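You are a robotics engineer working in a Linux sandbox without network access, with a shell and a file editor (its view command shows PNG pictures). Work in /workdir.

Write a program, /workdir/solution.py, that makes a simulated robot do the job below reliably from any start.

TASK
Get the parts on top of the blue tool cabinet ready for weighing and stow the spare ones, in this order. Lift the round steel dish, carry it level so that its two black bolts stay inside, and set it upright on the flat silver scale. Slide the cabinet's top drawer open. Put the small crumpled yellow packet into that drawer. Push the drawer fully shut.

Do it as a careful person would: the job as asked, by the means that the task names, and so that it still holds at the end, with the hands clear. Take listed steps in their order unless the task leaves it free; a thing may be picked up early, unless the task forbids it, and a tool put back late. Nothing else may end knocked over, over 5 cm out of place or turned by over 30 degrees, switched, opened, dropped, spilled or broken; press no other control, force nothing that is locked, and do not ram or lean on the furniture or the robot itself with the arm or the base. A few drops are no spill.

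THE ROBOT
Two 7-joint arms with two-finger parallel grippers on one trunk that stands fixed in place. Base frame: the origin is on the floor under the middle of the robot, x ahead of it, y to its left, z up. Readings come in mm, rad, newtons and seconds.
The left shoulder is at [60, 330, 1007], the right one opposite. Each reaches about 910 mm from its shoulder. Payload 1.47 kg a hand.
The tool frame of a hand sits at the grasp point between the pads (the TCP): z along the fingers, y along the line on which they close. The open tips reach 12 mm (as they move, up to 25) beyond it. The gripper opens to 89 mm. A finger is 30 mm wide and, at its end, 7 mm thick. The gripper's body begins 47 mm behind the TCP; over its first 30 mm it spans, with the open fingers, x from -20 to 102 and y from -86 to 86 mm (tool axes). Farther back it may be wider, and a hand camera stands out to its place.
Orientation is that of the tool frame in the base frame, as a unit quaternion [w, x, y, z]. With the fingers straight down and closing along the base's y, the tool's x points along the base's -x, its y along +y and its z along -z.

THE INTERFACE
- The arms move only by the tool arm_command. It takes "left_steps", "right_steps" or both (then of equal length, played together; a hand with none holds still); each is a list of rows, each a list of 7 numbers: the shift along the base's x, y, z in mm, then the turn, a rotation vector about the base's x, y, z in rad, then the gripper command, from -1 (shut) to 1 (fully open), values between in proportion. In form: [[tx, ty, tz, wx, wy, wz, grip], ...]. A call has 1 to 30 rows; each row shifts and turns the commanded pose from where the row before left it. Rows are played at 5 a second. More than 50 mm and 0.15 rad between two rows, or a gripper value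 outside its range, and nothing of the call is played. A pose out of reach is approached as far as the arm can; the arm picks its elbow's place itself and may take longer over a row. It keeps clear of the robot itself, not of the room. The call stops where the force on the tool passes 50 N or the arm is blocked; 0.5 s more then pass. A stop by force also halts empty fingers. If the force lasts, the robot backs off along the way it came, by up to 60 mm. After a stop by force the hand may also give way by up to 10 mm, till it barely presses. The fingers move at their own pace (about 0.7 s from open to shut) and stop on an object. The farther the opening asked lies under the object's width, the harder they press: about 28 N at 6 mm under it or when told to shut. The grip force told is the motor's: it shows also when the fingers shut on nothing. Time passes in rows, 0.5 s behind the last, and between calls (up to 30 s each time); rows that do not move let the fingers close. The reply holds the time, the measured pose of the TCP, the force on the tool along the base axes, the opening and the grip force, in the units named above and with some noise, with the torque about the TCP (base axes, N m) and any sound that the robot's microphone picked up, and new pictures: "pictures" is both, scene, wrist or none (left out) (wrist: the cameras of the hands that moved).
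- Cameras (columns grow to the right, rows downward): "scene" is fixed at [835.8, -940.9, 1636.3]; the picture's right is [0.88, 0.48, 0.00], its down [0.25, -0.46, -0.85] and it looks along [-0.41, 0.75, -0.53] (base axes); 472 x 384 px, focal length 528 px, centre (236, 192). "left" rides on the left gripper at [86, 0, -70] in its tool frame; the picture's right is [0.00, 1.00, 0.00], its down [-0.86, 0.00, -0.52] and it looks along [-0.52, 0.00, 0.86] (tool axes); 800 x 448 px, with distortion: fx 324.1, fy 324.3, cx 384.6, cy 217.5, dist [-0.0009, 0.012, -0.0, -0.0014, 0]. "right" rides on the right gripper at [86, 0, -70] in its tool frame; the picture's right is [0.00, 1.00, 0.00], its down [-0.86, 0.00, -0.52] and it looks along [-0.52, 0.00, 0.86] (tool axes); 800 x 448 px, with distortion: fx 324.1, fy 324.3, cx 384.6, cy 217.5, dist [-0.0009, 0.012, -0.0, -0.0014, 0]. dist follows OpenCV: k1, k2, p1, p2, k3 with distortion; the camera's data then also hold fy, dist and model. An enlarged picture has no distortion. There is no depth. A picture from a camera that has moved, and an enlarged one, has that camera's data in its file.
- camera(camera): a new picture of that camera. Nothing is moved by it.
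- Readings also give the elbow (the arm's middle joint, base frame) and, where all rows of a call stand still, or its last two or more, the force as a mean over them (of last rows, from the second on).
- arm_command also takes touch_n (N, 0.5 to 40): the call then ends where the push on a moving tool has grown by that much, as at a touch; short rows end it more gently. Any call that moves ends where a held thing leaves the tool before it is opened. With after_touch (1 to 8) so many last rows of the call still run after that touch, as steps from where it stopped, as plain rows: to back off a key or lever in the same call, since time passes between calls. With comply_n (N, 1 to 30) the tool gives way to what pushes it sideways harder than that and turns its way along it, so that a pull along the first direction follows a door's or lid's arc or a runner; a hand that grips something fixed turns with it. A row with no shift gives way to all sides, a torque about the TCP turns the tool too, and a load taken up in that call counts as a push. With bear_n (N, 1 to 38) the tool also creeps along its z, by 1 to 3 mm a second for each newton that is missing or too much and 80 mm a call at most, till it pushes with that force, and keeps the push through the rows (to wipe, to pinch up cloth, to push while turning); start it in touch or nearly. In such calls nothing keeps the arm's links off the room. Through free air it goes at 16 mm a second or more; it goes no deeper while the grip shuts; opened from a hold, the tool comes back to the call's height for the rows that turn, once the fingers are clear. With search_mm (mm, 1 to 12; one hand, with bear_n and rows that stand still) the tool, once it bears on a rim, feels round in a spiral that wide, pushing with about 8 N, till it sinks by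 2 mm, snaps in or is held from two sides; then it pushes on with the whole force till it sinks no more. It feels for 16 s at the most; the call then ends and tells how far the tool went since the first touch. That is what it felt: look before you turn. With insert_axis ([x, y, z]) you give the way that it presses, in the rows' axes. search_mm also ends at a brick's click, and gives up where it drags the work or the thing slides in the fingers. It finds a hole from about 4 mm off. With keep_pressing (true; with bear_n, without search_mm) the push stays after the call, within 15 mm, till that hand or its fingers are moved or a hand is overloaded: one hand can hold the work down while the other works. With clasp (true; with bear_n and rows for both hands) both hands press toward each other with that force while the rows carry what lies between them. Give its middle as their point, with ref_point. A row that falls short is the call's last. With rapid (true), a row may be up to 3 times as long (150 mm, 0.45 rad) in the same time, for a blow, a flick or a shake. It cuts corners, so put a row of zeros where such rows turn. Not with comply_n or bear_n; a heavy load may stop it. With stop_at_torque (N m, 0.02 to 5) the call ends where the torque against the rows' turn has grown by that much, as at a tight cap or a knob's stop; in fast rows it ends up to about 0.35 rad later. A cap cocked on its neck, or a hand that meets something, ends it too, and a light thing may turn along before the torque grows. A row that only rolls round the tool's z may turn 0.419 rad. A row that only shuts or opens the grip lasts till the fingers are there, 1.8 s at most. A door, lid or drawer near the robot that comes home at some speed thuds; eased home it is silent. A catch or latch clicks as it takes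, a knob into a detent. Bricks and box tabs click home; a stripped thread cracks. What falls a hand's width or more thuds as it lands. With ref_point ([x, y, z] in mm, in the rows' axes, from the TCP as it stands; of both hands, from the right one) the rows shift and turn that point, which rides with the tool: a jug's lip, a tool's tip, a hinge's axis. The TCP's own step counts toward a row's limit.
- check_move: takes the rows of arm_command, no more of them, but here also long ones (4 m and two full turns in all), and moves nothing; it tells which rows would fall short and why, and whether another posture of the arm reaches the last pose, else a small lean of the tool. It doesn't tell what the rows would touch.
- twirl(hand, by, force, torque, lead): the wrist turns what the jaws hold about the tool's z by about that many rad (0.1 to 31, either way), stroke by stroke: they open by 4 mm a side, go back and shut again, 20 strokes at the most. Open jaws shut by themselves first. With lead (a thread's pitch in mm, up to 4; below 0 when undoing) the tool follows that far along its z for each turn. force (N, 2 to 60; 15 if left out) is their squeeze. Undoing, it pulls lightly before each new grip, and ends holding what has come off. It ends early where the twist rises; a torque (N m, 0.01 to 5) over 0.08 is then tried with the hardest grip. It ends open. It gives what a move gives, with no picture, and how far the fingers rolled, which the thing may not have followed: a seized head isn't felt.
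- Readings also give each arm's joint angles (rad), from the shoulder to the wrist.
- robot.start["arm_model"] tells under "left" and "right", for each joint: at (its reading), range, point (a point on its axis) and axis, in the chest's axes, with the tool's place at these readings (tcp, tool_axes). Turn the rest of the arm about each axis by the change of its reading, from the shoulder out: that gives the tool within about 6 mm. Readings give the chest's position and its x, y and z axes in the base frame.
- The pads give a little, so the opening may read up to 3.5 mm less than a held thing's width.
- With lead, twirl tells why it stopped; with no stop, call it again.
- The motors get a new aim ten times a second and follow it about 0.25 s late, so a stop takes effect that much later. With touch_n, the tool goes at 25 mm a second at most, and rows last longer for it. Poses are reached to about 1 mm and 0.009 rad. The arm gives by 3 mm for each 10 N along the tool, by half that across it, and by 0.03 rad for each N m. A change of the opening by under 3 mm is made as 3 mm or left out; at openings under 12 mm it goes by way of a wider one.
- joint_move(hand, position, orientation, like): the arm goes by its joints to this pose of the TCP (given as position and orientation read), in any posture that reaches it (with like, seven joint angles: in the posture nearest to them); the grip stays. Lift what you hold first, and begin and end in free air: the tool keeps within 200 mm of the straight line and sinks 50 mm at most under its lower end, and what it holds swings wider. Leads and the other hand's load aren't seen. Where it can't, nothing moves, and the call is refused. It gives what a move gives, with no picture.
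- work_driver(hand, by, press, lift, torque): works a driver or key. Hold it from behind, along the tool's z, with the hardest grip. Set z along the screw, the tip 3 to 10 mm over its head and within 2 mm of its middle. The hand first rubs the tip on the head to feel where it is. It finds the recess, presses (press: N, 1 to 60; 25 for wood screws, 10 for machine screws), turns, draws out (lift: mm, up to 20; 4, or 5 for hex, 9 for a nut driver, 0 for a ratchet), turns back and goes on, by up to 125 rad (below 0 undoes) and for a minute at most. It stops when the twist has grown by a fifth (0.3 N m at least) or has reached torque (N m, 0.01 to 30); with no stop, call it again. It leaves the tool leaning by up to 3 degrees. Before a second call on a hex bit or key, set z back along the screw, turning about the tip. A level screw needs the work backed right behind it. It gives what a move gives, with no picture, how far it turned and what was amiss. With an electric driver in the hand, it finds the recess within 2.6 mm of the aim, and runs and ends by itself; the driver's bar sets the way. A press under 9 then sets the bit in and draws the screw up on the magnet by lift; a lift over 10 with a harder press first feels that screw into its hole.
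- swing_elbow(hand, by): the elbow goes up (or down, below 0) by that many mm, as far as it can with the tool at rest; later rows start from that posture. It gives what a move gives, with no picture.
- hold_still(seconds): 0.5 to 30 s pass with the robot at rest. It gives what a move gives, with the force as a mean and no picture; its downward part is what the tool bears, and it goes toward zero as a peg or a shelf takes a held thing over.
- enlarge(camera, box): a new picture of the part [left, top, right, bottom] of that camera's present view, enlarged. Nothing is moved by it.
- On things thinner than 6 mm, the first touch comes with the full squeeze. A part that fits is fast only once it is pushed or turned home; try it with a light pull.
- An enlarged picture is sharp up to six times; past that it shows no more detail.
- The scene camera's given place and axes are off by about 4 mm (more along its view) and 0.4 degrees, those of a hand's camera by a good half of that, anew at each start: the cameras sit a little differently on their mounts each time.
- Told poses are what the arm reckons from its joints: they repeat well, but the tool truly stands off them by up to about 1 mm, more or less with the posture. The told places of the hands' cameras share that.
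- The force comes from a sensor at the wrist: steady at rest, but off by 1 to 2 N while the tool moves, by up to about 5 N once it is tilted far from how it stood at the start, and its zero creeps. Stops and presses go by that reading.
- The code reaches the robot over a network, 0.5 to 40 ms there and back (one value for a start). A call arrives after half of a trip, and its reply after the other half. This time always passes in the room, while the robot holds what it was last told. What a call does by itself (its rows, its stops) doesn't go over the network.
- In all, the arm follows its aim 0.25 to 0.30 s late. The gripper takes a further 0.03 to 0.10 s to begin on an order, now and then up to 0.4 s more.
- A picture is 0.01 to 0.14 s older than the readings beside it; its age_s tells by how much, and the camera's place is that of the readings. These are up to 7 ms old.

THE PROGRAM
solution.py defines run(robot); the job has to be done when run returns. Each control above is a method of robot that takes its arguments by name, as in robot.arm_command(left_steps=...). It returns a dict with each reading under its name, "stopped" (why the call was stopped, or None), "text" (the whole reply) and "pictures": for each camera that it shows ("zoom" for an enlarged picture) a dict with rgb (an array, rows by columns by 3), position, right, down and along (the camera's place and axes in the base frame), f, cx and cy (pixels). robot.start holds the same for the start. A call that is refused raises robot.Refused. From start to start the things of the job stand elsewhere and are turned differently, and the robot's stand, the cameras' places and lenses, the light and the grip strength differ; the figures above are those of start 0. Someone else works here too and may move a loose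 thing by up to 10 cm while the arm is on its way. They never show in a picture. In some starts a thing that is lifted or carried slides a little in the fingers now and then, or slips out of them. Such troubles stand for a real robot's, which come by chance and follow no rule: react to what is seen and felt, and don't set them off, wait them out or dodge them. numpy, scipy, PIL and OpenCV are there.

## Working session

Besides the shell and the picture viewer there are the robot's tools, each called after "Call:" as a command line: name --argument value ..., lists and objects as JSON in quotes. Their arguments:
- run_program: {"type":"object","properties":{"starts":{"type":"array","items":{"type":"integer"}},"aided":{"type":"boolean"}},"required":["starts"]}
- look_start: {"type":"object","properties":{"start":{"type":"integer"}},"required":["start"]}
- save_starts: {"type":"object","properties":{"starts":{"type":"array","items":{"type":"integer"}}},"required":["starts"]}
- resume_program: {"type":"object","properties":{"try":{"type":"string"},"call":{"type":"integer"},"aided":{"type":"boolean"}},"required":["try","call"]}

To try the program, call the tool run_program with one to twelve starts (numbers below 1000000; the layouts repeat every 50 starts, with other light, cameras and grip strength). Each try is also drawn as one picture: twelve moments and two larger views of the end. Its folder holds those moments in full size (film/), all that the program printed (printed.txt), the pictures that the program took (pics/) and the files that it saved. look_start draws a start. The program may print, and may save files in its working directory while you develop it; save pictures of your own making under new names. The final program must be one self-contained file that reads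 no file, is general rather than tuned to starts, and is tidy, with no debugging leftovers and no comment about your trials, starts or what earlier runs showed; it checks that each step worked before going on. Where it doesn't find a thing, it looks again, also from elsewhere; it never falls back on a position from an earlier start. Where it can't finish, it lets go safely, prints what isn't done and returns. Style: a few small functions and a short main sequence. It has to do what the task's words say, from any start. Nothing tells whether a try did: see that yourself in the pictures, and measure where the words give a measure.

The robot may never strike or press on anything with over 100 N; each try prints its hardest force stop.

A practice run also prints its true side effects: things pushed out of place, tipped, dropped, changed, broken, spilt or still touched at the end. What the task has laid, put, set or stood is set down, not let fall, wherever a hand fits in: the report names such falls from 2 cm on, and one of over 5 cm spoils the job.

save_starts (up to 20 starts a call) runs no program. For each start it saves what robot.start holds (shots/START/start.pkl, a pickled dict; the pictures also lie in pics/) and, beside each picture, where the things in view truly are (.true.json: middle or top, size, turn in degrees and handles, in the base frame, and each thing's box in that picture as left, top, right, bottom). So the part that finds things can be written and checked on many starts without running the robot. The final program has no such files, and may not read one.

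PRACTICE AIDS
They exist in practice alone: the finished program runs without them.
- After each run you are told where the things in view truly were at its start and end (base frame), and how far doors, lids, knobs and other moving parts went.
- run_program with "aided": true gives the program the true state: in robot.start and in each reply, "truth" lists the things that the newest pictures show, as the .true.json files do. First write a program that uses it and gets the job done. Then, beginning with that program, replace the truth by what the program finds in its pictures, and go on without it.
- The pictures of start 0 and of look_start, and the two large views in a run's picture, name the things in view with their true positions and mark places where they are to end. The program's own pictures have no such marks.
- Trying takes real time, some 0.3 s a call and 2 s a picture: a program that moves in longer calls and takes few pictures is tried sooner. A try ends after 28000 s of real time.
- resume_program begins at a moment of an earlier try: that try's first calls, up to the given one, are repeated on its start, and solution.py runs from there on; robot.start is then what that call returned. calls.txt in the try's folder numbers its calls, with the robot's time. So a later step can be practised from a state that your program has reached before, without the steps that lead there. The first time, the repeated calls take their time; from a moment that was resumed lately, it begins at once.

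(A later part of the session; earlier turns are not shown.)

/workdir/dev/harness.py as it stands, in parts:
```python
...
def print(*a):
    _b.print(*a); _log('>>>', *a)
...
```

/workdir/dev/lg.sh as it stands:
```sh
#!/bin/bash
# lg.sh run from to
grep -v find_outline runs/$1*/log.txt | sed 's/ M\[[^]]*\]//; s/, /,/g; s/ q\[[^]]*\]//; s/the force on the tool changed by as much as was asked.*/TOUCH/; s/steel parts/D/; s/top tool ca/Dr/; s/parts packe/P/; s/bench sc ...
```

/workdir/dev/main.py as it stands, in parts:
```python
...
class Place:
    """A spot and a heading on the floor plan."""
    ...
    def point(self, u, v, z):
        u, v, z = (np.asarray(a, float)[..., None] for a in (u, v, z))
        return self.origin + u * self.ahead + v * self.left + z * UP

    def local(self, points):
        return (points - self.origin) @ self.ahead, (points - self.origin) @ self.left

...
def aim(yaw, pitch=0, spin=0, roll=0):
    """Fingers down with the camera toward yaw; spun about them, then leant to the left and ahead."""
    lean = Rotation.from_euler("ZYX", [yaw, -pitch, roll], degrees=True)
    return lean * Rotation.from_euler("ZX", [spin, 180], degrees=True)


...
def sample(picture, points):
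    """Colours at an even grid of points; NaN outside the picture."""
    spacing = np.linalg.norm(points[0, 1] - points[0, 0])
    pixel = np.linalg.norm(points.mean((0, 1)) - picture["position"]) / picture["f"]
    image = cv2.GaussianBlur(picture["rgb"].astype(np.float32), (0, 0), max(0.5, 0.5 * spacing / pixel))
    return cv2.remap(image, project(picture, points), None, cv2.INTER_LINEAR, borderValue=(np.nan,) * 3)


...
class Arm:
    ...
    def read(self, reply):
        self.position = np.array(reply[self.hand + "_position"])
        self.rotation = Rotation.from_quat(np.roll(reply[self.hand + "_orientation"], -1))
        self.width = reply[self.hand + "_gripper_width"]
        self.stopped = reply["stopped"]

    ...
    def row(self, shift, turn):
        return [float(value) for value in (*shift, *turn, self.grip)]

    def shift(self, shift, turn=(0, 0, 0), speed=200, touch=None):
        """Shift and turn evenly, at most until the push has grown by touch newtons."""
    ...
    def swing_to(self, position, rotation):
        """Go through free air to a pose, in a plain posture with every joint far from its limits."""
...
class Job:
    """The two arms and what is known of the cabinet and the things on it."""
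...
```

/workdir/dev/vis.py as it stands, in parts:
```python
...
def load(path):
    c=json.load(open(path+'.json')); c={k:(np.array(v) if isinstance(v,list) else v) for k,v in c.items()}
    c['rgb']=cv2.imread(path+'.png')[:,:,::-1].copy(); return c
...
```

```bash
cd /workdir && dev/lg.sh 009_start8 24 81 190; echo; dev/lg.sh 009_start27 56 70; echo; dev/lg.sh 009_start33 22 30; tail -4 runs/009_start33/calls.txt | cut -c1-300
```

```text
#24 look<view<survey D:[351.0,538.0,995.0] Dr:0.0 P:[337.0,742.0,979.0] S:[363.0,547.0,969.0]
= find_scale Place([362.  549.5],44.76)
= find_dish [349.5 540.  978. ]
= find_bolts n=852
= find_packet [336.2 738.2 979. ]
#25 swing_to<view<measure_drawer l t44.8 [311.5,325.2,1300.3] F[0.3,-0.5,-0.1] w88.9
#26 look<view<measure_drawer D:[351.0,538.0,995.0] Dr:0.0 P:[337.0,742.0,979.0] S:[363.0,547.0,969.0]
= find_drawer -12.00
#27 swing_to<park<use l t47.2 [226.1,615.2,1219.6] F[0.1,-0.6,-0.1] w88.9
#28 swing_to<ready<pull_drawer r t50.1 [205.3,21.0,1200.4] F[0.3,0.2,-0.1] w88.9
#29 can_follow<pull_drawer<open_drawer right hand would fall short: row 2,3,4 (row 2: the arm would meet the other arm; short by 116.0 mm and 0.559 rad; another posture of the arm reaches th
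#30 can_follow<pull_drawer<open_drawer every row is in reach
#31 open_to<pull_drawer r t51.3 [206.1,21.4,1200.4] F[0.5,0.1,0.0] w44.8
#32 go<pull_drawer r t55.1 [337.5,274.0,1079.7] F[0.5,0.5,-0.4] w44.8
#33 go<pull_drawer r t57.9 [346.7,284.8,916.7] F[0.6,1.2,-0.3] w44.8
#34 go<pull_drawer r t59.1 [382.4,321.1,914.9] F[0.2,1.2,-0.8] w44.8
#35 pull_drawer<open_drawer r t61.0 [392.8,330.5,915.1] F[0.0,1.1,-0.3] w44.8 !! stopped in row 7 (right hand): TOUCH
>>> touch (np.float64(11.228453065711172),np.float64(-53.2498071975669)) [392.8 330.5 915.1]
#36 pull_drawer<open_drawer r t61.7 [389.3,326.7,915.1] F[0.3,1.4,-0.3] w44.8
#37 open_to<pull_drawer r t62.9 [389.2,326.9,915.6] F[0.2,1.4,0.3] w23.6
#38 pull_drawer<open_drawer r t64.2 [381.7,319.7,915.5] F[8.2,11.0,-0.4] w23.6
#39 pull_drawer<open_drawer r t67.7 [273.6,211.0,915.8] F[2.6,2.2,-0.2] w23.6 !! the left upper arm leant on something,up to 26 N | stops so far: 1 | stopped in row 14 (left hand): the arm w
#40 open_to<pull_drawer r t68.8 [273.6,211.0,915.8] F[0.6,1.1,-0.3] w45.2 !! stops so far: 1
#41 go<pull_drawer r t69.8 [236.2,174.2,916.1] F[0.3,1.4,-0.4] w45.2 !! stops so far: 1
#42 go<pull_drawer r t72.0 [235.7,176.0,1076.1] F[0.7,0.7,-0.1] w45.2 !! right hand out of reach,approached as far as the arm can: row 6 (row 6: joint 7 at its end (1 is at the shoulder); sh
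>>> Trying again: the right hand did not arrive (out of reach).
#43 rise<let_go r t72.8 [236.1,175.8,1077.5] F[0.7,0.9,0.0] w45.2 !! right hand out of reach,approached as far as the arm can: row 1 (row 1: joint 7 at its end (1 is at the shoulder); short 
#44 rise<park r t73.5 [236.5,175.0,1082.6] F[0.5,0.8,0.0] w45.2 !! right hand out of reach,approached as far as the arm can: row 1 (row 1: joint 7 at its end (1 is at the shoulder); short by
#45 swing_to<park<use r t80.0 [224.7,-615.4,1219.9] F[0.3,0.3,-0.2] w45.2 !! stops so far: 1
#46 swing_to<view<measure_drawer l t82.3 [312.5,326.4,1299.9] F[0.4,-0.1,0.2] w88.9 !! the left upper arm leant on something,up to 10 N | stops so far: 1
#47 look<view<measure_drawer D:[351.0,538.0,995.0] Dr:162.2 P:[337.0,742.0,979.0] S:[363.0,547.0,969.0]
= find_drawer 152.00
#48 swing_to<view<survey l t84.6 [311.8,324.6,1300.0] F[0.5,-0.3,-0.2] w88.9 !! stops so far: 1
#49 look<view<survey D:[351.0,538.0,995.0] Dr:162.2 P:[337.0,742.0,979.0] S:[363.0,547.0,969.0]
= find_scale Place([362.5 550. ],44.76)
= find_dish [350.5 541.  978. ]
= find_bolts n=885
= find_packet [335.7 738.9 979. ]
#50 swing_to<ready<stow_packet l t87.8 [438.0,370.2,1200.5] F[0.3,-0.6,0.1] w88.9 !! stops so far: 1
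= packet_grip ([335.7 738.9 991. ],z[ 0. -0. -1.] x[0.56 0.83 0.  ])
#51 open_to<stow_packet l t88.9 [437.8,369.9,1200.2] F[0.1,-0.6,0.5] w71.4 !! stops so far: 1
#52 go<stow_packet l t92.4 [335.9,737.4,1061.4] F[-0.3,-0.7,0.2] w71.4 !! stops so far: 1
#53 look<stow_packet D:[351.0,538.0,995.0] Dr:162.1 P:[337.0,742.0,979.0] S:[363.0,547.0,969.0]
= find_packet [337.6 747.2 979. ]
#54 go<stow_packet l t94.2 [337.1,748.4,1035.6] F[0.1,-0.6,0.1] w71.4 !! stops so far: 1
#55 go<stow_packet l t96.5 [337.5,747.4,990.7] F[0.1,-0.5,0.2] w71.4 !! stops so far: 1
#56 open_to<stow_packet l t97.9 [338.1,746.3,991.1] F[-0.2,-0.7,0.1] w43.3 !! stops so far: 1
#57 go<stow_packet l t99.0 [337.1,747.3,1022.1] F[0.0,-1.0,-0.1] w43.3 !! stops so far: 1
#58 go<stow_packet l t100.1 [366.7,717.8,1022.7] F[0.0,-1.0,-0.4] w43.3 !! stops so far: 1
#59 go<stow_packet l t103.6 [171.2,523.2,1022.7] F[0.6,-0.5,0.0] w42.6 !! stops so far: 1
#60 go<stow_packet l t108.3 [420.6,211.0,1022.9] F[-0.1,-0.2,0.1] w42.6 !! stops so far: 1
#61 go<stow_packet l t110.1 [421.5,210.4,907.4] F[0.3,-0.4,-0.3] w42.6 !! stops so far: 1
#62 stow_packet l t111.9 [421.8,210.0,890.9] F[0.0,-0.5,-0.2] w42.6 !! stops so far: 1 | stopped in row 6 (left hand): TOUCH
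#63 open_to<stow_packet l t113.0 [421.8,210.0,890.9] F[-0.2,-0.5,-0.1] w61.9 !! stops so far: 1
#64 rise<stow_packet l t115.8 [422.1,209.6,1139.6] F[0.4,-0.7,-0.2] w61.9 !! stops so far: 1
#65 swing_to<view<survey l t117.3 [311.5,325.8,1299.6] F[0.3,-0.1,-0.2] w61.9 !! stops so far: 1
#66 open_to<view l t118.2 [312.2,324.6,1299.6] F[0.5,-0.1,0.0] w88.9 !! stops so far: 1
#67 look<view<survey D:[351.0,538.0,995.0] Dr:162.1 P:[425.0,218.0,871.0] S:[363.0,547.0,969.0]
= find_scale Place([362.5 550. ],44.76)
= find_dish [349.5 540.  978. ]
= find_bolts n=857
= find_packet [422.2 223.4 871. ]
#68 swing_to<view<measure_drawer l t120.6 [311.9,325.5,1299.2] F[0.3,0.1,0.2] w88.9 !! stops so far: 1
#69 look<view<measure_drawer D:[351.0,538.0,995.0] Dr:162.1 P:[425.0,218.0,871.0] S:[363.0,547.0,969.0]
= find_drawer 152.00
#70 swing_to<ready<shut_drawer l t122.4 [437.5,369.8,1199.2] F[0.3,-0.9,0.0] w88.9 !! stops so far: 1
#71 open_to<shut_drawer l t123.8 [437.5,369.8,1199.2] F[0.2,-0.8,-0.2] w0.0 !! stops so far: 1
#72 go<shut_drawer l t126.9 [322.5,110.8,1000.7] F[0.6,-0.8,0.3] w0.0 !! stops so far: 1
#73 go<shut_drawer l t130.2 [320.7,111.0,931.8] F[0.1,-0.5,0.2] w0.0 !! stops so far: 1
#74 go<shut_drawer l t136.2 [418.7,207.6,924.5] F[-2.2,-1.4,-0.4] w0.0 !! stops so far: 1
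#75 shut_drawer l t140.0 [444.1,231.8,925.1] F[-23.5,-14.9,2.1] w0.0 !! heard: click | stops so far: 1
>>> home (np.float64(4.595945562440242),np.float64(-159.57713697978267)) None
#76 shut_drawer l t140.9 [429.4,218.8,924.8] F[0.6,-0.7,0.2] w0.0 !! stops so far: 1
#77 rise<use l t143.5 [429.2,218.3,1138.8] F[0.7,-0.3,0.3] w0.0 !! stops so far: 1
#78 swing_to<view<measure_drawer l t144.8 [311.8,324.6,1299.6] F[0.5,-0.5,0.4] w0.0 !! stops so far: 1
#79 open_to<view l t146.9 [311.9,324.9,1299.5] F[0.4,-0.5,0.6] w88.9 !! stops so far: 1
#80 look<view<measure_drawer D:[351.0,538.0,995.0] Dr:0.0 P:[546.0,339.0,871.0] S:[363.0,547.0,969.0]
= find_drawer -12.00
#81 swing_to<park l t149.3 [225.8,615.5,1220.6] F[0.1,-0.6,-0.2] w88.9 !! stops so far: 1

#56 swing_to<view<survey r t108.4 [503.3,-50.9,1300.8] F[-0.6,0.8,-0.5] w88.4
#57 look<view<survey D:[742.0,79.0,995.0] Dr:302.8 P:[908.0,230.0,979.0] S:[760.0,80.0,969.0]
= find_scale Place([758.5  79.5],0.43)
= find_dish [740.5  78.5 978. ]
= find_bolts n=909
= find_packet [902.4 226.5 979. ]
#58 swing_to<park<use r t111.7 [223.9,-615.9,1220.1] F[-0.1,-0.1,-0.3] w88.4
#59 swing_to<ready<stow_packet l t114.0 [359.9,96.6,1199.8] F[-0.4,-0.1,-0.1] w0.0
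= packet_grip ([894.  227.5 992. ],z[ 0.7  -0.09 -0.71] x[ 0.7  -0.09  0.71])
#60 open_to<stow_packet l t115.4 [360.8,97.3,1200.0] F[-0.3,0.3,-0.4] w72.1
#61 go<stow_packet l t119.6 [845.3,233.7,1043.0] F[-0.4,0.1,-0.4] w72.1
#62 look<stow_packet D:[742.0,79.0,995.0] Dr:302.8 P:[964.0,244.0,979.0] S:[760.0,80.0,969.0]
= find_packet [960.  242.2 979. ]
>>> Trying again: the packet is no longer where it was.
#63 back_off<let_go l t120.8 [813.0,237.6,1073.1] F[-0.3,0.6,-0.7] w72.1
#64 rise<let_go l t122.7 [735.4,247.6,1140.4] F[-0.5,0.2,-0.1] w72.1
#65 swing_to<park<use l t125.0 [225.3,615.3,1219.2] F[-0.7,0.0,-0.2] w72.1
#66 swing_to<view<survey r t127.6 [503.7,-51.7,1299.9] F[-0.8,0.2,0.0] w88.4
#67 look<view<survey D:[742.0,79.0,995.0] Dr:302.8 P:[964.0,244.0,979.0] S:[760.0,80.0,969.0]
= find_scale Place([760.   79.5],0.43)
= find_dish [741.5  78.5 978. ]
= find_bolts n=921
= find_packet [958.6 239.4 979. ]
#68 swing_to<park<use r t131.5 [226.4,-615.4,1219.9] F[0.4,0.2,0.1] w88.4
#69 swing_to<ready<stow_packet l t134.6 [361.1,98.2,1199.6] F[-0.2,0.3,0.0] w72.1
>>> Trying again: the packet is out of reach.
#70 swing_to<park<use l t137.7 [225.8,615.5,1220.2] F[-0.5,-0.2,-0.4] w72.1

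#22 look<view<survey D:[553.0,-437.0,995.0] Dr:0.0 P:[675.0,-371.0,979.0] S:[562.0,-449.0,969.0]
= find_scale Place([ 565.5 -450.5],-45.19)
= find_dish [ 556.5 -440.   978. ]
= find_bolts n=931
#23 swing_to<view<survey r t42.8 [291.7,-356.6,1300.2] F[0.2,0.0,-0.3] w88.7
#24 look<view<survey D:[553.0,-437.0,995.0] Dr:0.0 P:[675.0,-371.0,979.0] S:[562.0,-449.0,969.0]
= find_scale Place([ 565.5 -450.5],-45.19)
= find_dish [ 556.5 -440.   978. ]
= find_bolts n=928
= find_packet [ 675.5 -371.2  979. ]
>>> Not done: it found no way there; nothing moved.
#25 swing_to<park r t48.4 [224.8,-615.9,1220.0] F[0.1,-0.1,-0.3] w88.4
22 41.1 s camera
23 42.8 s joint_move
24 42.8 s camera
25 48.4 s joint_move
```

```bash
cd /workdir && ls runs/009_start8/film runs/009_start8/pics; grep -E "^   #(39|46) " runs/009_start8/log.txt | cut -c1-420; python - <<'E'
import cv2,glob,numpy as np
f=sorted(glob.glob('/workdir/runs/009_start8/film/*'))
print([cv2.imread(x).shape for x in f])
E
```

```text
runs/009_start8/film:
00_0s.png
01_14s.png
02_27s.png
03_39s.png
04_50s.png
05_61s.png
06_80s.png
07_94s.png
08_108s.png
09_122s.png
10_140s.png
11_149s.png

runs/009_start8/pics:
000_left.json
000_left.png
000_right.json
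000_right.png
000_scene.json
000_scene.png
004_left.json
004_left.png
007_left.json
007_left.png
012_left.json
012_left.png
015_left.json
015_left.png
028_left.json
028_left.png
030_left.json
030_left.png
033_left.json
033_left.png
060_left.json
060_left.png
062_left.json
062_left.png
067_left.json
067_left.png
085_left.json
085_left.png
087_left.json
087_left.png
101_left.json
101_left.png
   #39 shift<pull_drawer<open_drawer r t67.7 [273.6, 211.0, 915.8] F[2.6, 2.2, -0.2] M[0.12, 0.04, -0.24] w23.6 q[2.0, 1.0, -0.8, 2.4, 0.4, -1.3, -0.9] !! the left upper arm leant on something, up to 26 N | stops so far: 1 | stopped in row 14 (left hand): the arm was blocked (upper arm on something outside); the commanded pose is now the measured one
   #46 swing_to<view<measure_drawer l t82.3 [312.5, 326.4, 1299.9] F[0.4, -0.1, 0.2] M[0.01, 0.06, 0.01] w88.9 q[-0.4, -0.8, 0.3, 1.8, -0.1, 1.7, 0.6] !! the left upper arm leant on something, up to 10 N | stops so far: 1
[(400, 640, 3), (400, 640, 3), (400, 640, 3), (400, 640, 3), (400, 640, 3), (400, 640, 3), (400, 640, 3), (400, 640, 3), (400, 640, 3), (400, 640, 3), (400, 640, 3), (400, 640, 3)]
```

View /workdir/runs/009_start8/film.png

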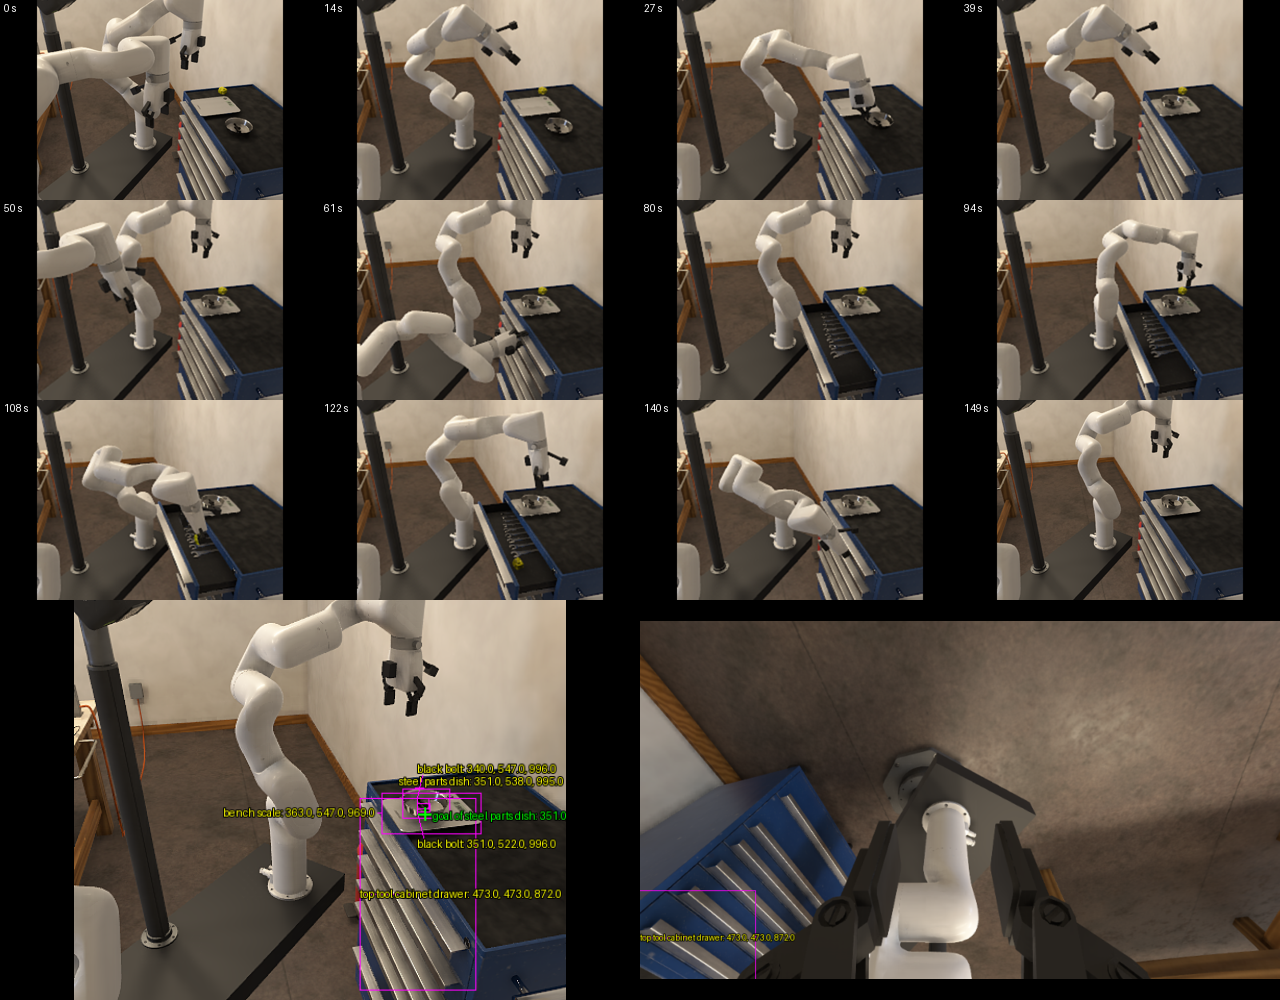

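```bash
cd /workdir && grep -l leant runs/*/log.txt; grep -E "^   #" runs/009_start10/log.txt | sed 's/ M\[[^]]*\]//; s/ F\[[^]]*\]//; s/, /,/g' | sed -n 36,89p | grep -v look | cut -c1-130 | awk 'NR%2==0'; grep -n "" runs/009_start8/calls.txt | sed -n 44,54p; python - <<'E'
import pickle,numpy as np
s=pickle.load(open('/workdir/shots/8/start.pkl','rb'))
for h in ('left','right'):
    m=s['arm_model'][h]; print(h,np.round(m['point'][:3]),np.round(m['axis'][:3],2),m['at'],m['range'])
E
```

```text
runs/009_start10/log.txt
runs/009_start8/log.txt
   #37 shift<open_to<pull_drawer l t62.0 [423.3,-364.2,916.2] w23.6 q[1.7,1.4,-1.1,1.5,0.2,-0.9,-0.6]
   #39 shift<pull_drawer<open_drawer l t67.8 [301.8,-242.7,916.2] w23.6 q[2.0,1.2,-0.9,2.2,0.4,-1.2,-0.8]
   #41 shift<go<pull_drawer l t70.5 [271.3,-210.8,916.0] w45.2 q[2.1,1.1,-0.9,2.4,0.4,-1.3,-0.8]
   #43 swing_to<park<use l t78.7 [224.9,616.1,1219.8] w45.2 q[-1.1,-0.4,0.0,1.7,0.0,1.8,-0.0]
   #46 swing_to<ready<widen_drawer r t81.8 [433.9,-397.8,1199.8] w88.7 q[0.2,-0.5,-0.3,1.9,-0.2,1.5,0.1]
   #48 shift<go<widen_drawer r t85.0 [440.3,-229.0,1000.5] w0.0 q[0.2,-0.3,0.1,2.2,0.0,1.2,1.0]
   #50 shift<go<widen_drawer r t91.6 [394.5,-183.7,931.0] w0.0 q[0.2,-0.3,0.2,2.5,0.1,1.0,1.1]
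   #52 shift<rise<use r t94.1 [404.6,-194.0,1140.5] w0.0 q[0.2,-0.3,0.1,1.9,0.0,1.6,1.1]
   #54 shift<open_to<view r t97.1 [360.7,-355.5,1299.8] w88.4 q[-0.6,-0.7,0.4,1.8,-0.0,1.6,0.5]
   #58 swing_to<ready<stow_packet r t101.7 [434.4,-397.4,1200.2] w88.4 q[0.2,-0.5,-0.3,1.9,-0.2,1.5,0.1]
   #60 shift<go<stow_packet r t106.2 [780.0,-503.4,1043.0] w71.6 q[0.0,0.5,-0.3,1.6,0.3,0.3,-0.2]
   #63 shift<go<stow_packet r t109.6 [829.3,-517.8,992.9] w71.6 q[-0.0,0.7,-0.3,1.4,0.4,0.3,-0.2]
   #65 shift<go<stow_packet r t113.0 [829.6,-518.2,1023.1] w34.4 q[-0.0,0.7,-0.3,1.3,0.3,0.4,-0.2]
   #67 shift<go<stow_packet r t118.7 [559.1,-213.2,1023.9] w34.4 q[1.0,0.0,-0.7,1.9,-0.3,1.1,1.3]
   #69 shift<go<stow_packet r t122.4 [421.9,-210.5,908.1] w34.4 q[1.0,-0.3,-0.5,2.5,-0.6,0.9,1.7]
   #71 shift<open_to<stow_packet r t125.0 [421.9,-210.4,895.1] w54.4 q[1.0,-0.3,-0.5,2.6,-0.6,0.8,1.7]
   #73 swing_to<view<survey r t128.9 [360.3,-355.3,1299.8] w54.4 q[0.1,-0.8,0.2,2.1,-0.6,1.4,1.0]
   #76 swing_to<view<measure_drawer r t132.8 [360.7,-355.2,1300.6] w88.7 q[-0.6,-0.7,0.4,1.8,-0.0,1.6,0.5]
   #79 shift<open_to<shut_drawer r t135.9 [434.4,-397.2,1199.6] w0.0 q[0.2,-0.5,-0.2,1.9,-0.2,1.5,0.1]
   #81 shift<go<shut_drawer r t141.7 [324.1,-112.6,934.6] w0.0 q[0.2,-0.5,0.6,2.5,0.1,1.0,1.5]
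   #83 shift<shut_drawer<carry_out r t153.5 [479.4,-267.0,925.1] w0.0 q[-0.3,-0.3,0.6,2.5,-0.6,0.7,1.6] !! heard: click | stopped 
   #85 shift<rise<use r t156.2 [458.4,-247.0,1140.3] w0.0 q[-0.1,-0.5,0.5,2.1,-0.3,1.2,1.2]
   #87 shift<open_to<view r t159.0 [360.8,-355.4,1300.1] w88.4 q[-0.6,-0.7,0.4,1.8,-0.0,1.6,0.6]
44:44 73.5 s arm_command
45:45 80.0 s joint_move
46:46 82.3 s joint_move
47:47 82.4 s camera
48:48 84.6 s joint_move
49:49 84.6 s camera
50:50 87.8 s joint_move
51:51 88.9 s arm_command
52:52 92.4 s arm_command
53:53 92.5 s camera
54:54 94.2 s arm_command
left [[ 60. 330.   0.]
 [ 60. 330.   0.]
 [-35. 169. 226.]] [[ 0.    0.   -1.  ]
 [-0.86  0.51  0.  ]
 [ 0.32  0.55 -0.77]] [-1.04057, -0.69202, 0.37123, 1.67639, 0.27262, 2.10696, 2.53404] [[-3.05433, 3.05433], [-2.02458, 2.05949], [-3.05433, 3.05433], [-0.05236, 3.15905], [-3.05433, 3.05433], [-1.65806, 3.10669], [-3.05433, 3.05433]]
right [[  60. -330.    0.]
 [  60. -330.    0.]
 [  62. -327.  293.]] [[ 0.    0.    1.  ]
 [-0.78  0.62  0.  ]
 [ 0.01  0.01  1.  ]] [0.90111, 0.01152, 0.09721, 1.48929, 0.00017, 1.64148, -2.14379] [[-3.05433, 3.05433], [-2.02458, 2.05949], [-3.05433, 3.05433], [-0.05236, 3.15905], [-3.05433, 3.05433], [-1.65806, 3.10669], [-3.05433, 3.05433]]
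```

```bash
cd /workdir && grep leant runs/009_start10/log.txt | cut -c1-330; cat > dev/ex5.py <<'E'

def run(robot):
    job = Job(robot)
    job.cabinet = cab = Place((357.7 - 1.4, 357.7 - 1.4), 45)
    L, R = job.arms
    R.grip = -1
    print('u', cab.local(R.position), cab.local(L.shoulder))
    u0 = cab.local(R.position)[0]
    R.shift(-110 * cab.ahead, speed=80)
    for az in (60, 45, 20, -10, 90, 120, 150):
        out = Place(L.shoulder, az)
        try:
            L.swing_to(out.point(330, 0, 1300), aim(out.yaw))
        except Exception as e:
            print(az, e); continue
        for k in range(30):
            r = robot.arm_command(right_steps=[R.row(-2.5 * cab.ahead, (0, 0, 0))])
            R.read(r)
            if 'leant' in r['text'] or R.stopped:
                break
        tr = robot.camera(camera='scene')['truth']
        d = [t for t in tr if t['name'] == 'top tool cabinet drawer'][0]['now']
        print(az, 'q1', r['left_joint angles'][:3], 'drawer', d, 'radius', round(228.1 - d, 1), [l for l in r['text'].split('\n') if 'leant' in l], R.stopped)
        R.shift((d - 135) * cab.ahead, speed=80)
E
python - <<'E'
s=open('/workdir/dev/main.py').read()
open('/workdir/solution.py','w').write(s+open('/workdir/dev/ex5.py').read())
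E
```

```text
   #53 swing_to<view<measure_drawer r t95.8 [360.2, -355.6, 1300.2] F[-0.4, 0.1, 0.1] M[-0.01, -0.02, 0.01] w0.0 q[-0.6, -0.7, 0.4, 1.8, -0.0, 1.6, 0.5] !! the right upper arm leant on something, up to 12 N
```

Call:
resume_program --try "009_start8" --call 38 --aided true

```text
start 8: the program ran to its end; ended at 155 s after 114 calls; force stops 0; side effects: cabinet drawer6 is still touched; picture: runs/010_start8/film.png
truly, at the start (base frame, mm): steel parts dish middle [526.0, 413.0, 977.0], turned 135.0 degrees; bench scale pan top [351.0, 535.0, 978.0], turned 135.0 degrees; top tool cabinet drawer middle [473.0, 473.0, 872.0], slid to 0.0 (shut 0.0, open 375.0); parts packet middle [337.0, 742.0, 979.0], turned 64.0 degrees; bench scale middle [363.0, 547.0, 969.0], turned 135.0 degrees; black bolt middle [517.0, 422.0, 978.0], turned 137.0 degrees; black bolt middle [527.0, 397.0, 978.0], turned 137.0 degrees; bench scale tare button middle [385.0, 647.0, 979.0], slid to -0.0 (shut 0.0, open 2.0)
truly, at the end (base frame, mm): steel parts dish middle [351.0, 538.0, 995.0], turned 138.0 degrees; bench scale pan top [351.0, 535.0, 978.0], turned 135.0 degrees; top tool cabinet drawer middle [374.0, 374.0, 872.0], slid to 139.9 (shut 0.0, open 375.0); parts packet middle [337.0, 742.0, 979.0], turned 64.0 degrees; spanner middle [436.0, 397.0, 857.0], turned -135.0 degrees; spanner middle [471.0, 362.0, 857.0], turned -134.0 degrees; spanner middle [403.0, 430.0, 856.0], turned -136.0 degrees; spanner middle [371.0, 462.0, 856.0], turned -134.0 degrees; spanner middle [339.0, 494.0, 856.0], turned -135.0 degrees; spanner middle [309.0, 524.0, 856.0], turned -136.0 degrees; black bolt middle [351.0, 522.0, 996.0],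 turned 140.0 degrees; spanner middle [280.0, 553.0, 855.0], turned -134.0 degrees; black bolt middle [340.0, 547.0, 996.0], turned 140.0 degrees; bench scale middle [363.0, 547.0, 969.0], turned 135.0 degrees; second tool cabinet drawer middle [473.0, 473.0, 779.0], slid to 0.0 (shut 0.0, open 375.0); spanner middle [252.0, 581.0, 855.0], turned -135.0 degrees
truly, parts that move: top tool cabinet drawer slides from 0 (shut) to 375 (open) mm: 0 at the start, 0 to 172.5 on the way, 139.9 at the end; bench scale tare button slides from 0 (shut) to 2 (open) mm: -0 at the start, -0 to -0 on the way, -0 at the end; second tool cabinet drawer slides from 0 (shut) to 375 (open) mm: 0 at the start, 0 to 0 on the way, 0 at the end; third tool cabinet drawer slides from 0 (shut) to 375 (open) mm: 0 at the start, 0 to 0 on the way, 0 at the end; fourth tool cabinet drawer slides from 0 (shut) to 375 (open) mm: 0 at the start, 0 to 0 on the way, 0 at the end
u (np.float64(-7.848885271170691), np.float64(-43.91133111168462)) (np.float64(-227.82980489830564), np.float64(191.20167363284241))
60 q1 [-1.059, -0.175, 0.009] drawer 163.4 radius 64.7 ['the left upper arm leant on something, up to 7 N'] None
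45 q1 [-0.75, -0.176, -0.028] drawer 162.4 radius 65.7 ['the left upper arm leant on something, up to 6 N'] None
20 q1 [-0.37, -0.18, 0.012] drawer 162.5 radius 65.6 ['the left upper arm leant on something, up to 8 N'] None
-10 q1 [0.154, -0.183, 0.014] drawer 165.1 radius 63.0 ['the left upper arm leant on something, up to 8 N'] None
90 q1 [-1.6, -0.176, 0.024] drawer 167.1 radius 61.0 ['the left upper arm leant on something, up to 5 N'] None
120 q1 [-2.007, -0.175, -0.066] drawer 170.9 radius 57.2 ['the left upper arm leant on something, up to 9 N'] None
150 q1 [-2.161, -0.195, -0.346] drawer 172.5 radius 55.6 ['the left upper arm leant on something, up to 9 N'] None
```

```bash
cd /workdir && ls runs/008_start0/pics | grep right.png | tr '\n' ' '; cat > /tmp/a.py <<'E'
import sys,glob; sys.path.insert(0,'dev')
from main import *
import vis
fs=sorted(glob.glob('runs/008_start0/pics/*_right.png'))
ims=[cv2.imread(f) for f in fs]
sel=[-7,-6,-5,-2]
print([fs[i] for i in sel])
cv2.imwrite('/tmp/a.png',np.vstack([np.hstack([ims[sel[0]],ims[sel[1]]]),np.hstack([ims[sel[2]],ims[sel[3]]])]))
E
python /tmp/a.py
```

```text
000_right.png 004_right.png 006_right.png 011_right.png 015_right.png 027_right.png 030_right.png 032_right.png 055_right.png 070_right.png 072_right.png 096_right.png 098_right.png 112_right.png ['runs/008_start0/pics/032_right.png', 'runs/008_start0/pics/055_right.png', 'runs/008_start0/pics/070_right.png', 'runs/008_start0/pics/098_right.png']
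```

View /tmp/a.png

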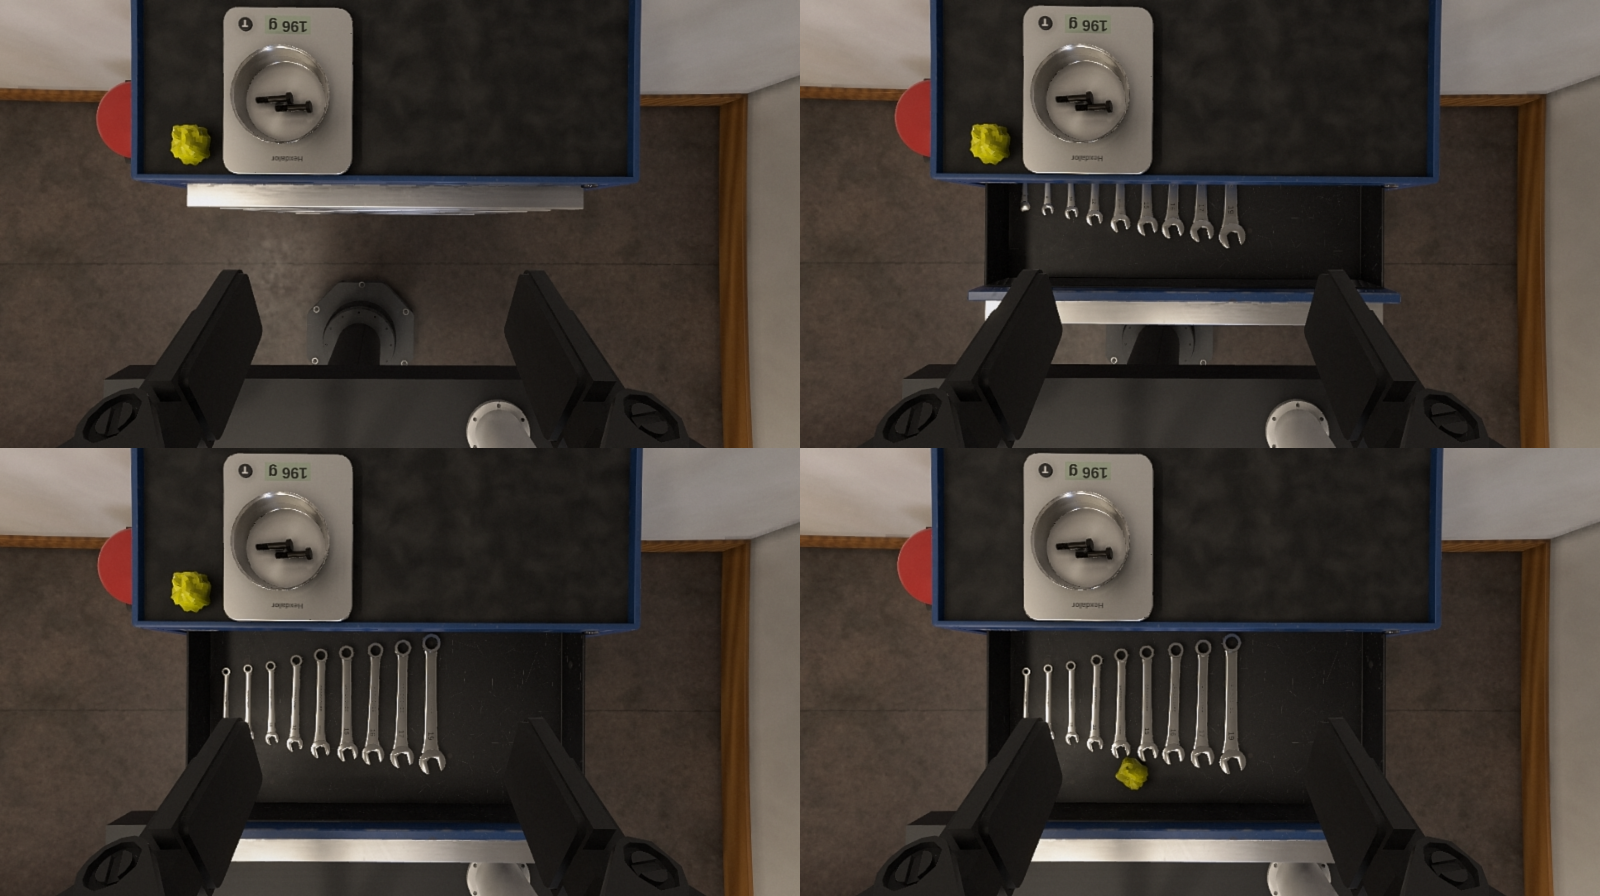

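```bash
cd /workdir && cat > /tmp/a.py <<'E'
import sys,glob,json; sys.path.insert(0,'dev')
from main import *
import vis
cab=Place((504,-100),0)
for n,tr in (('032',0),('055',171.8),('070',304.6)):
    p=vis.load(f'runs/008_start0/pics/{n}_right')
    u=np.arange(-12,72,3.0)
    s=sample(p,cab.point(u[:,None]-tr,np.arange(-120,121,3.0),928)).mean(1)
    print(n,p['position'].round()); print(' '.join(f'{a:.0f}:{r:.0f},{g:.0f},{b:.0f}' for a,(r,g,b) in zip(u,s)))
E
python /tmp/a.py; python -c "
import json
for t in json.load(open('/workdir/shots/0/pics/000_scene.true.json'))['things']:
    if 'drawer' in t['name'] or 'scale' in t['name']: print(t)"
```

```text
032 [ 489.  -98. 1405.]
-12:57,50,45 -9:88,83,83 -6:122,119,123 -3:143,141,146 0:156,152,154 3:157,151,146 6:137,129,122 9:133,126,118 12:131,124,116 15:129,121,114 18:124,117,110 21:121,113,106 24:118,111,104 27:112,105,99 30:105,99,94 33:92,90,93 36:69,74,90 39:57,68,91 42:41,55,79 45:35,47,69 48:34,39,49 51:47,45,44 54:52,48,43 57:54,50,45 60:56,52,46 63:57,53,48 66:58,54,48 69:58,54,48
055 [ 490.  -96. 1405.]
-12:51,46,41 -9:50,45,41 -6:50,45,40 -3:55,50,48 0:128,124,122 3:183,175,166 6:182,172,159 9:179,169,155 12:176,166,152 15:173,163,150 18:169,158,146 21:166,155,143 24:162,151,139 27:156,147,135 30:150,141,132 33:115,113,115 36:59,67,86 39:44,58,83 42:44,58,83 45:46,58,80 48:36,44,60 51:21,26,37 54:17,18,23 57:16,15,14 60:17,15,14 63:17,15,14 66:14,13,12 69:13,11,10
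070 [ 490.  -99. 1405.]
-12:54,50,46 -9:54,50,46 -6:54,50,46 -3:61,57,54 0:143,138,134 3:199,190,181 6:199,189,178 9:197,188,176 12:195,186,174 15:193,183,171 18:192,182,169 21:190,180,167 24:188,178,165 27:186,176,163 30:181,172,163 33:113,112,118 36:61,68,87 39:58,68,89 42:59,68,88 45:52,60,77 48:29,36,51 51:14,22,37 54:11,19,33 57:14,18,27 60:19,18,19 63:13,11,11 66:12,10,10 69:11,10,9
{'name': 'bench scale pan', 'top': [638.0, 30.0, 978.0], 'size': [146.0, 140.0], 'yaw': 90.0}
{'name': 'top tool cabinet drawer', 'centre': [669.0, -100.0, 872.0], 'handles': [[506.0, -100.0, 912.0]], 'moves': 'slides', 'axis': [-1.0, 0.0, 0.0], 'now': 0.0, 'shut_open': [0.0, 375.0], 'box': [222, 193, 342, 356]}
{'name': 'bench scale', 'centre': [656.0, 30.0, 969.0], 'size': [170.0, 220.0, 18.0], 'yaw': 90.0, 'tilt': 0, 'foot_top_z': [960.0, 978.0], 'box': [321, 196, 439, 262]}
```

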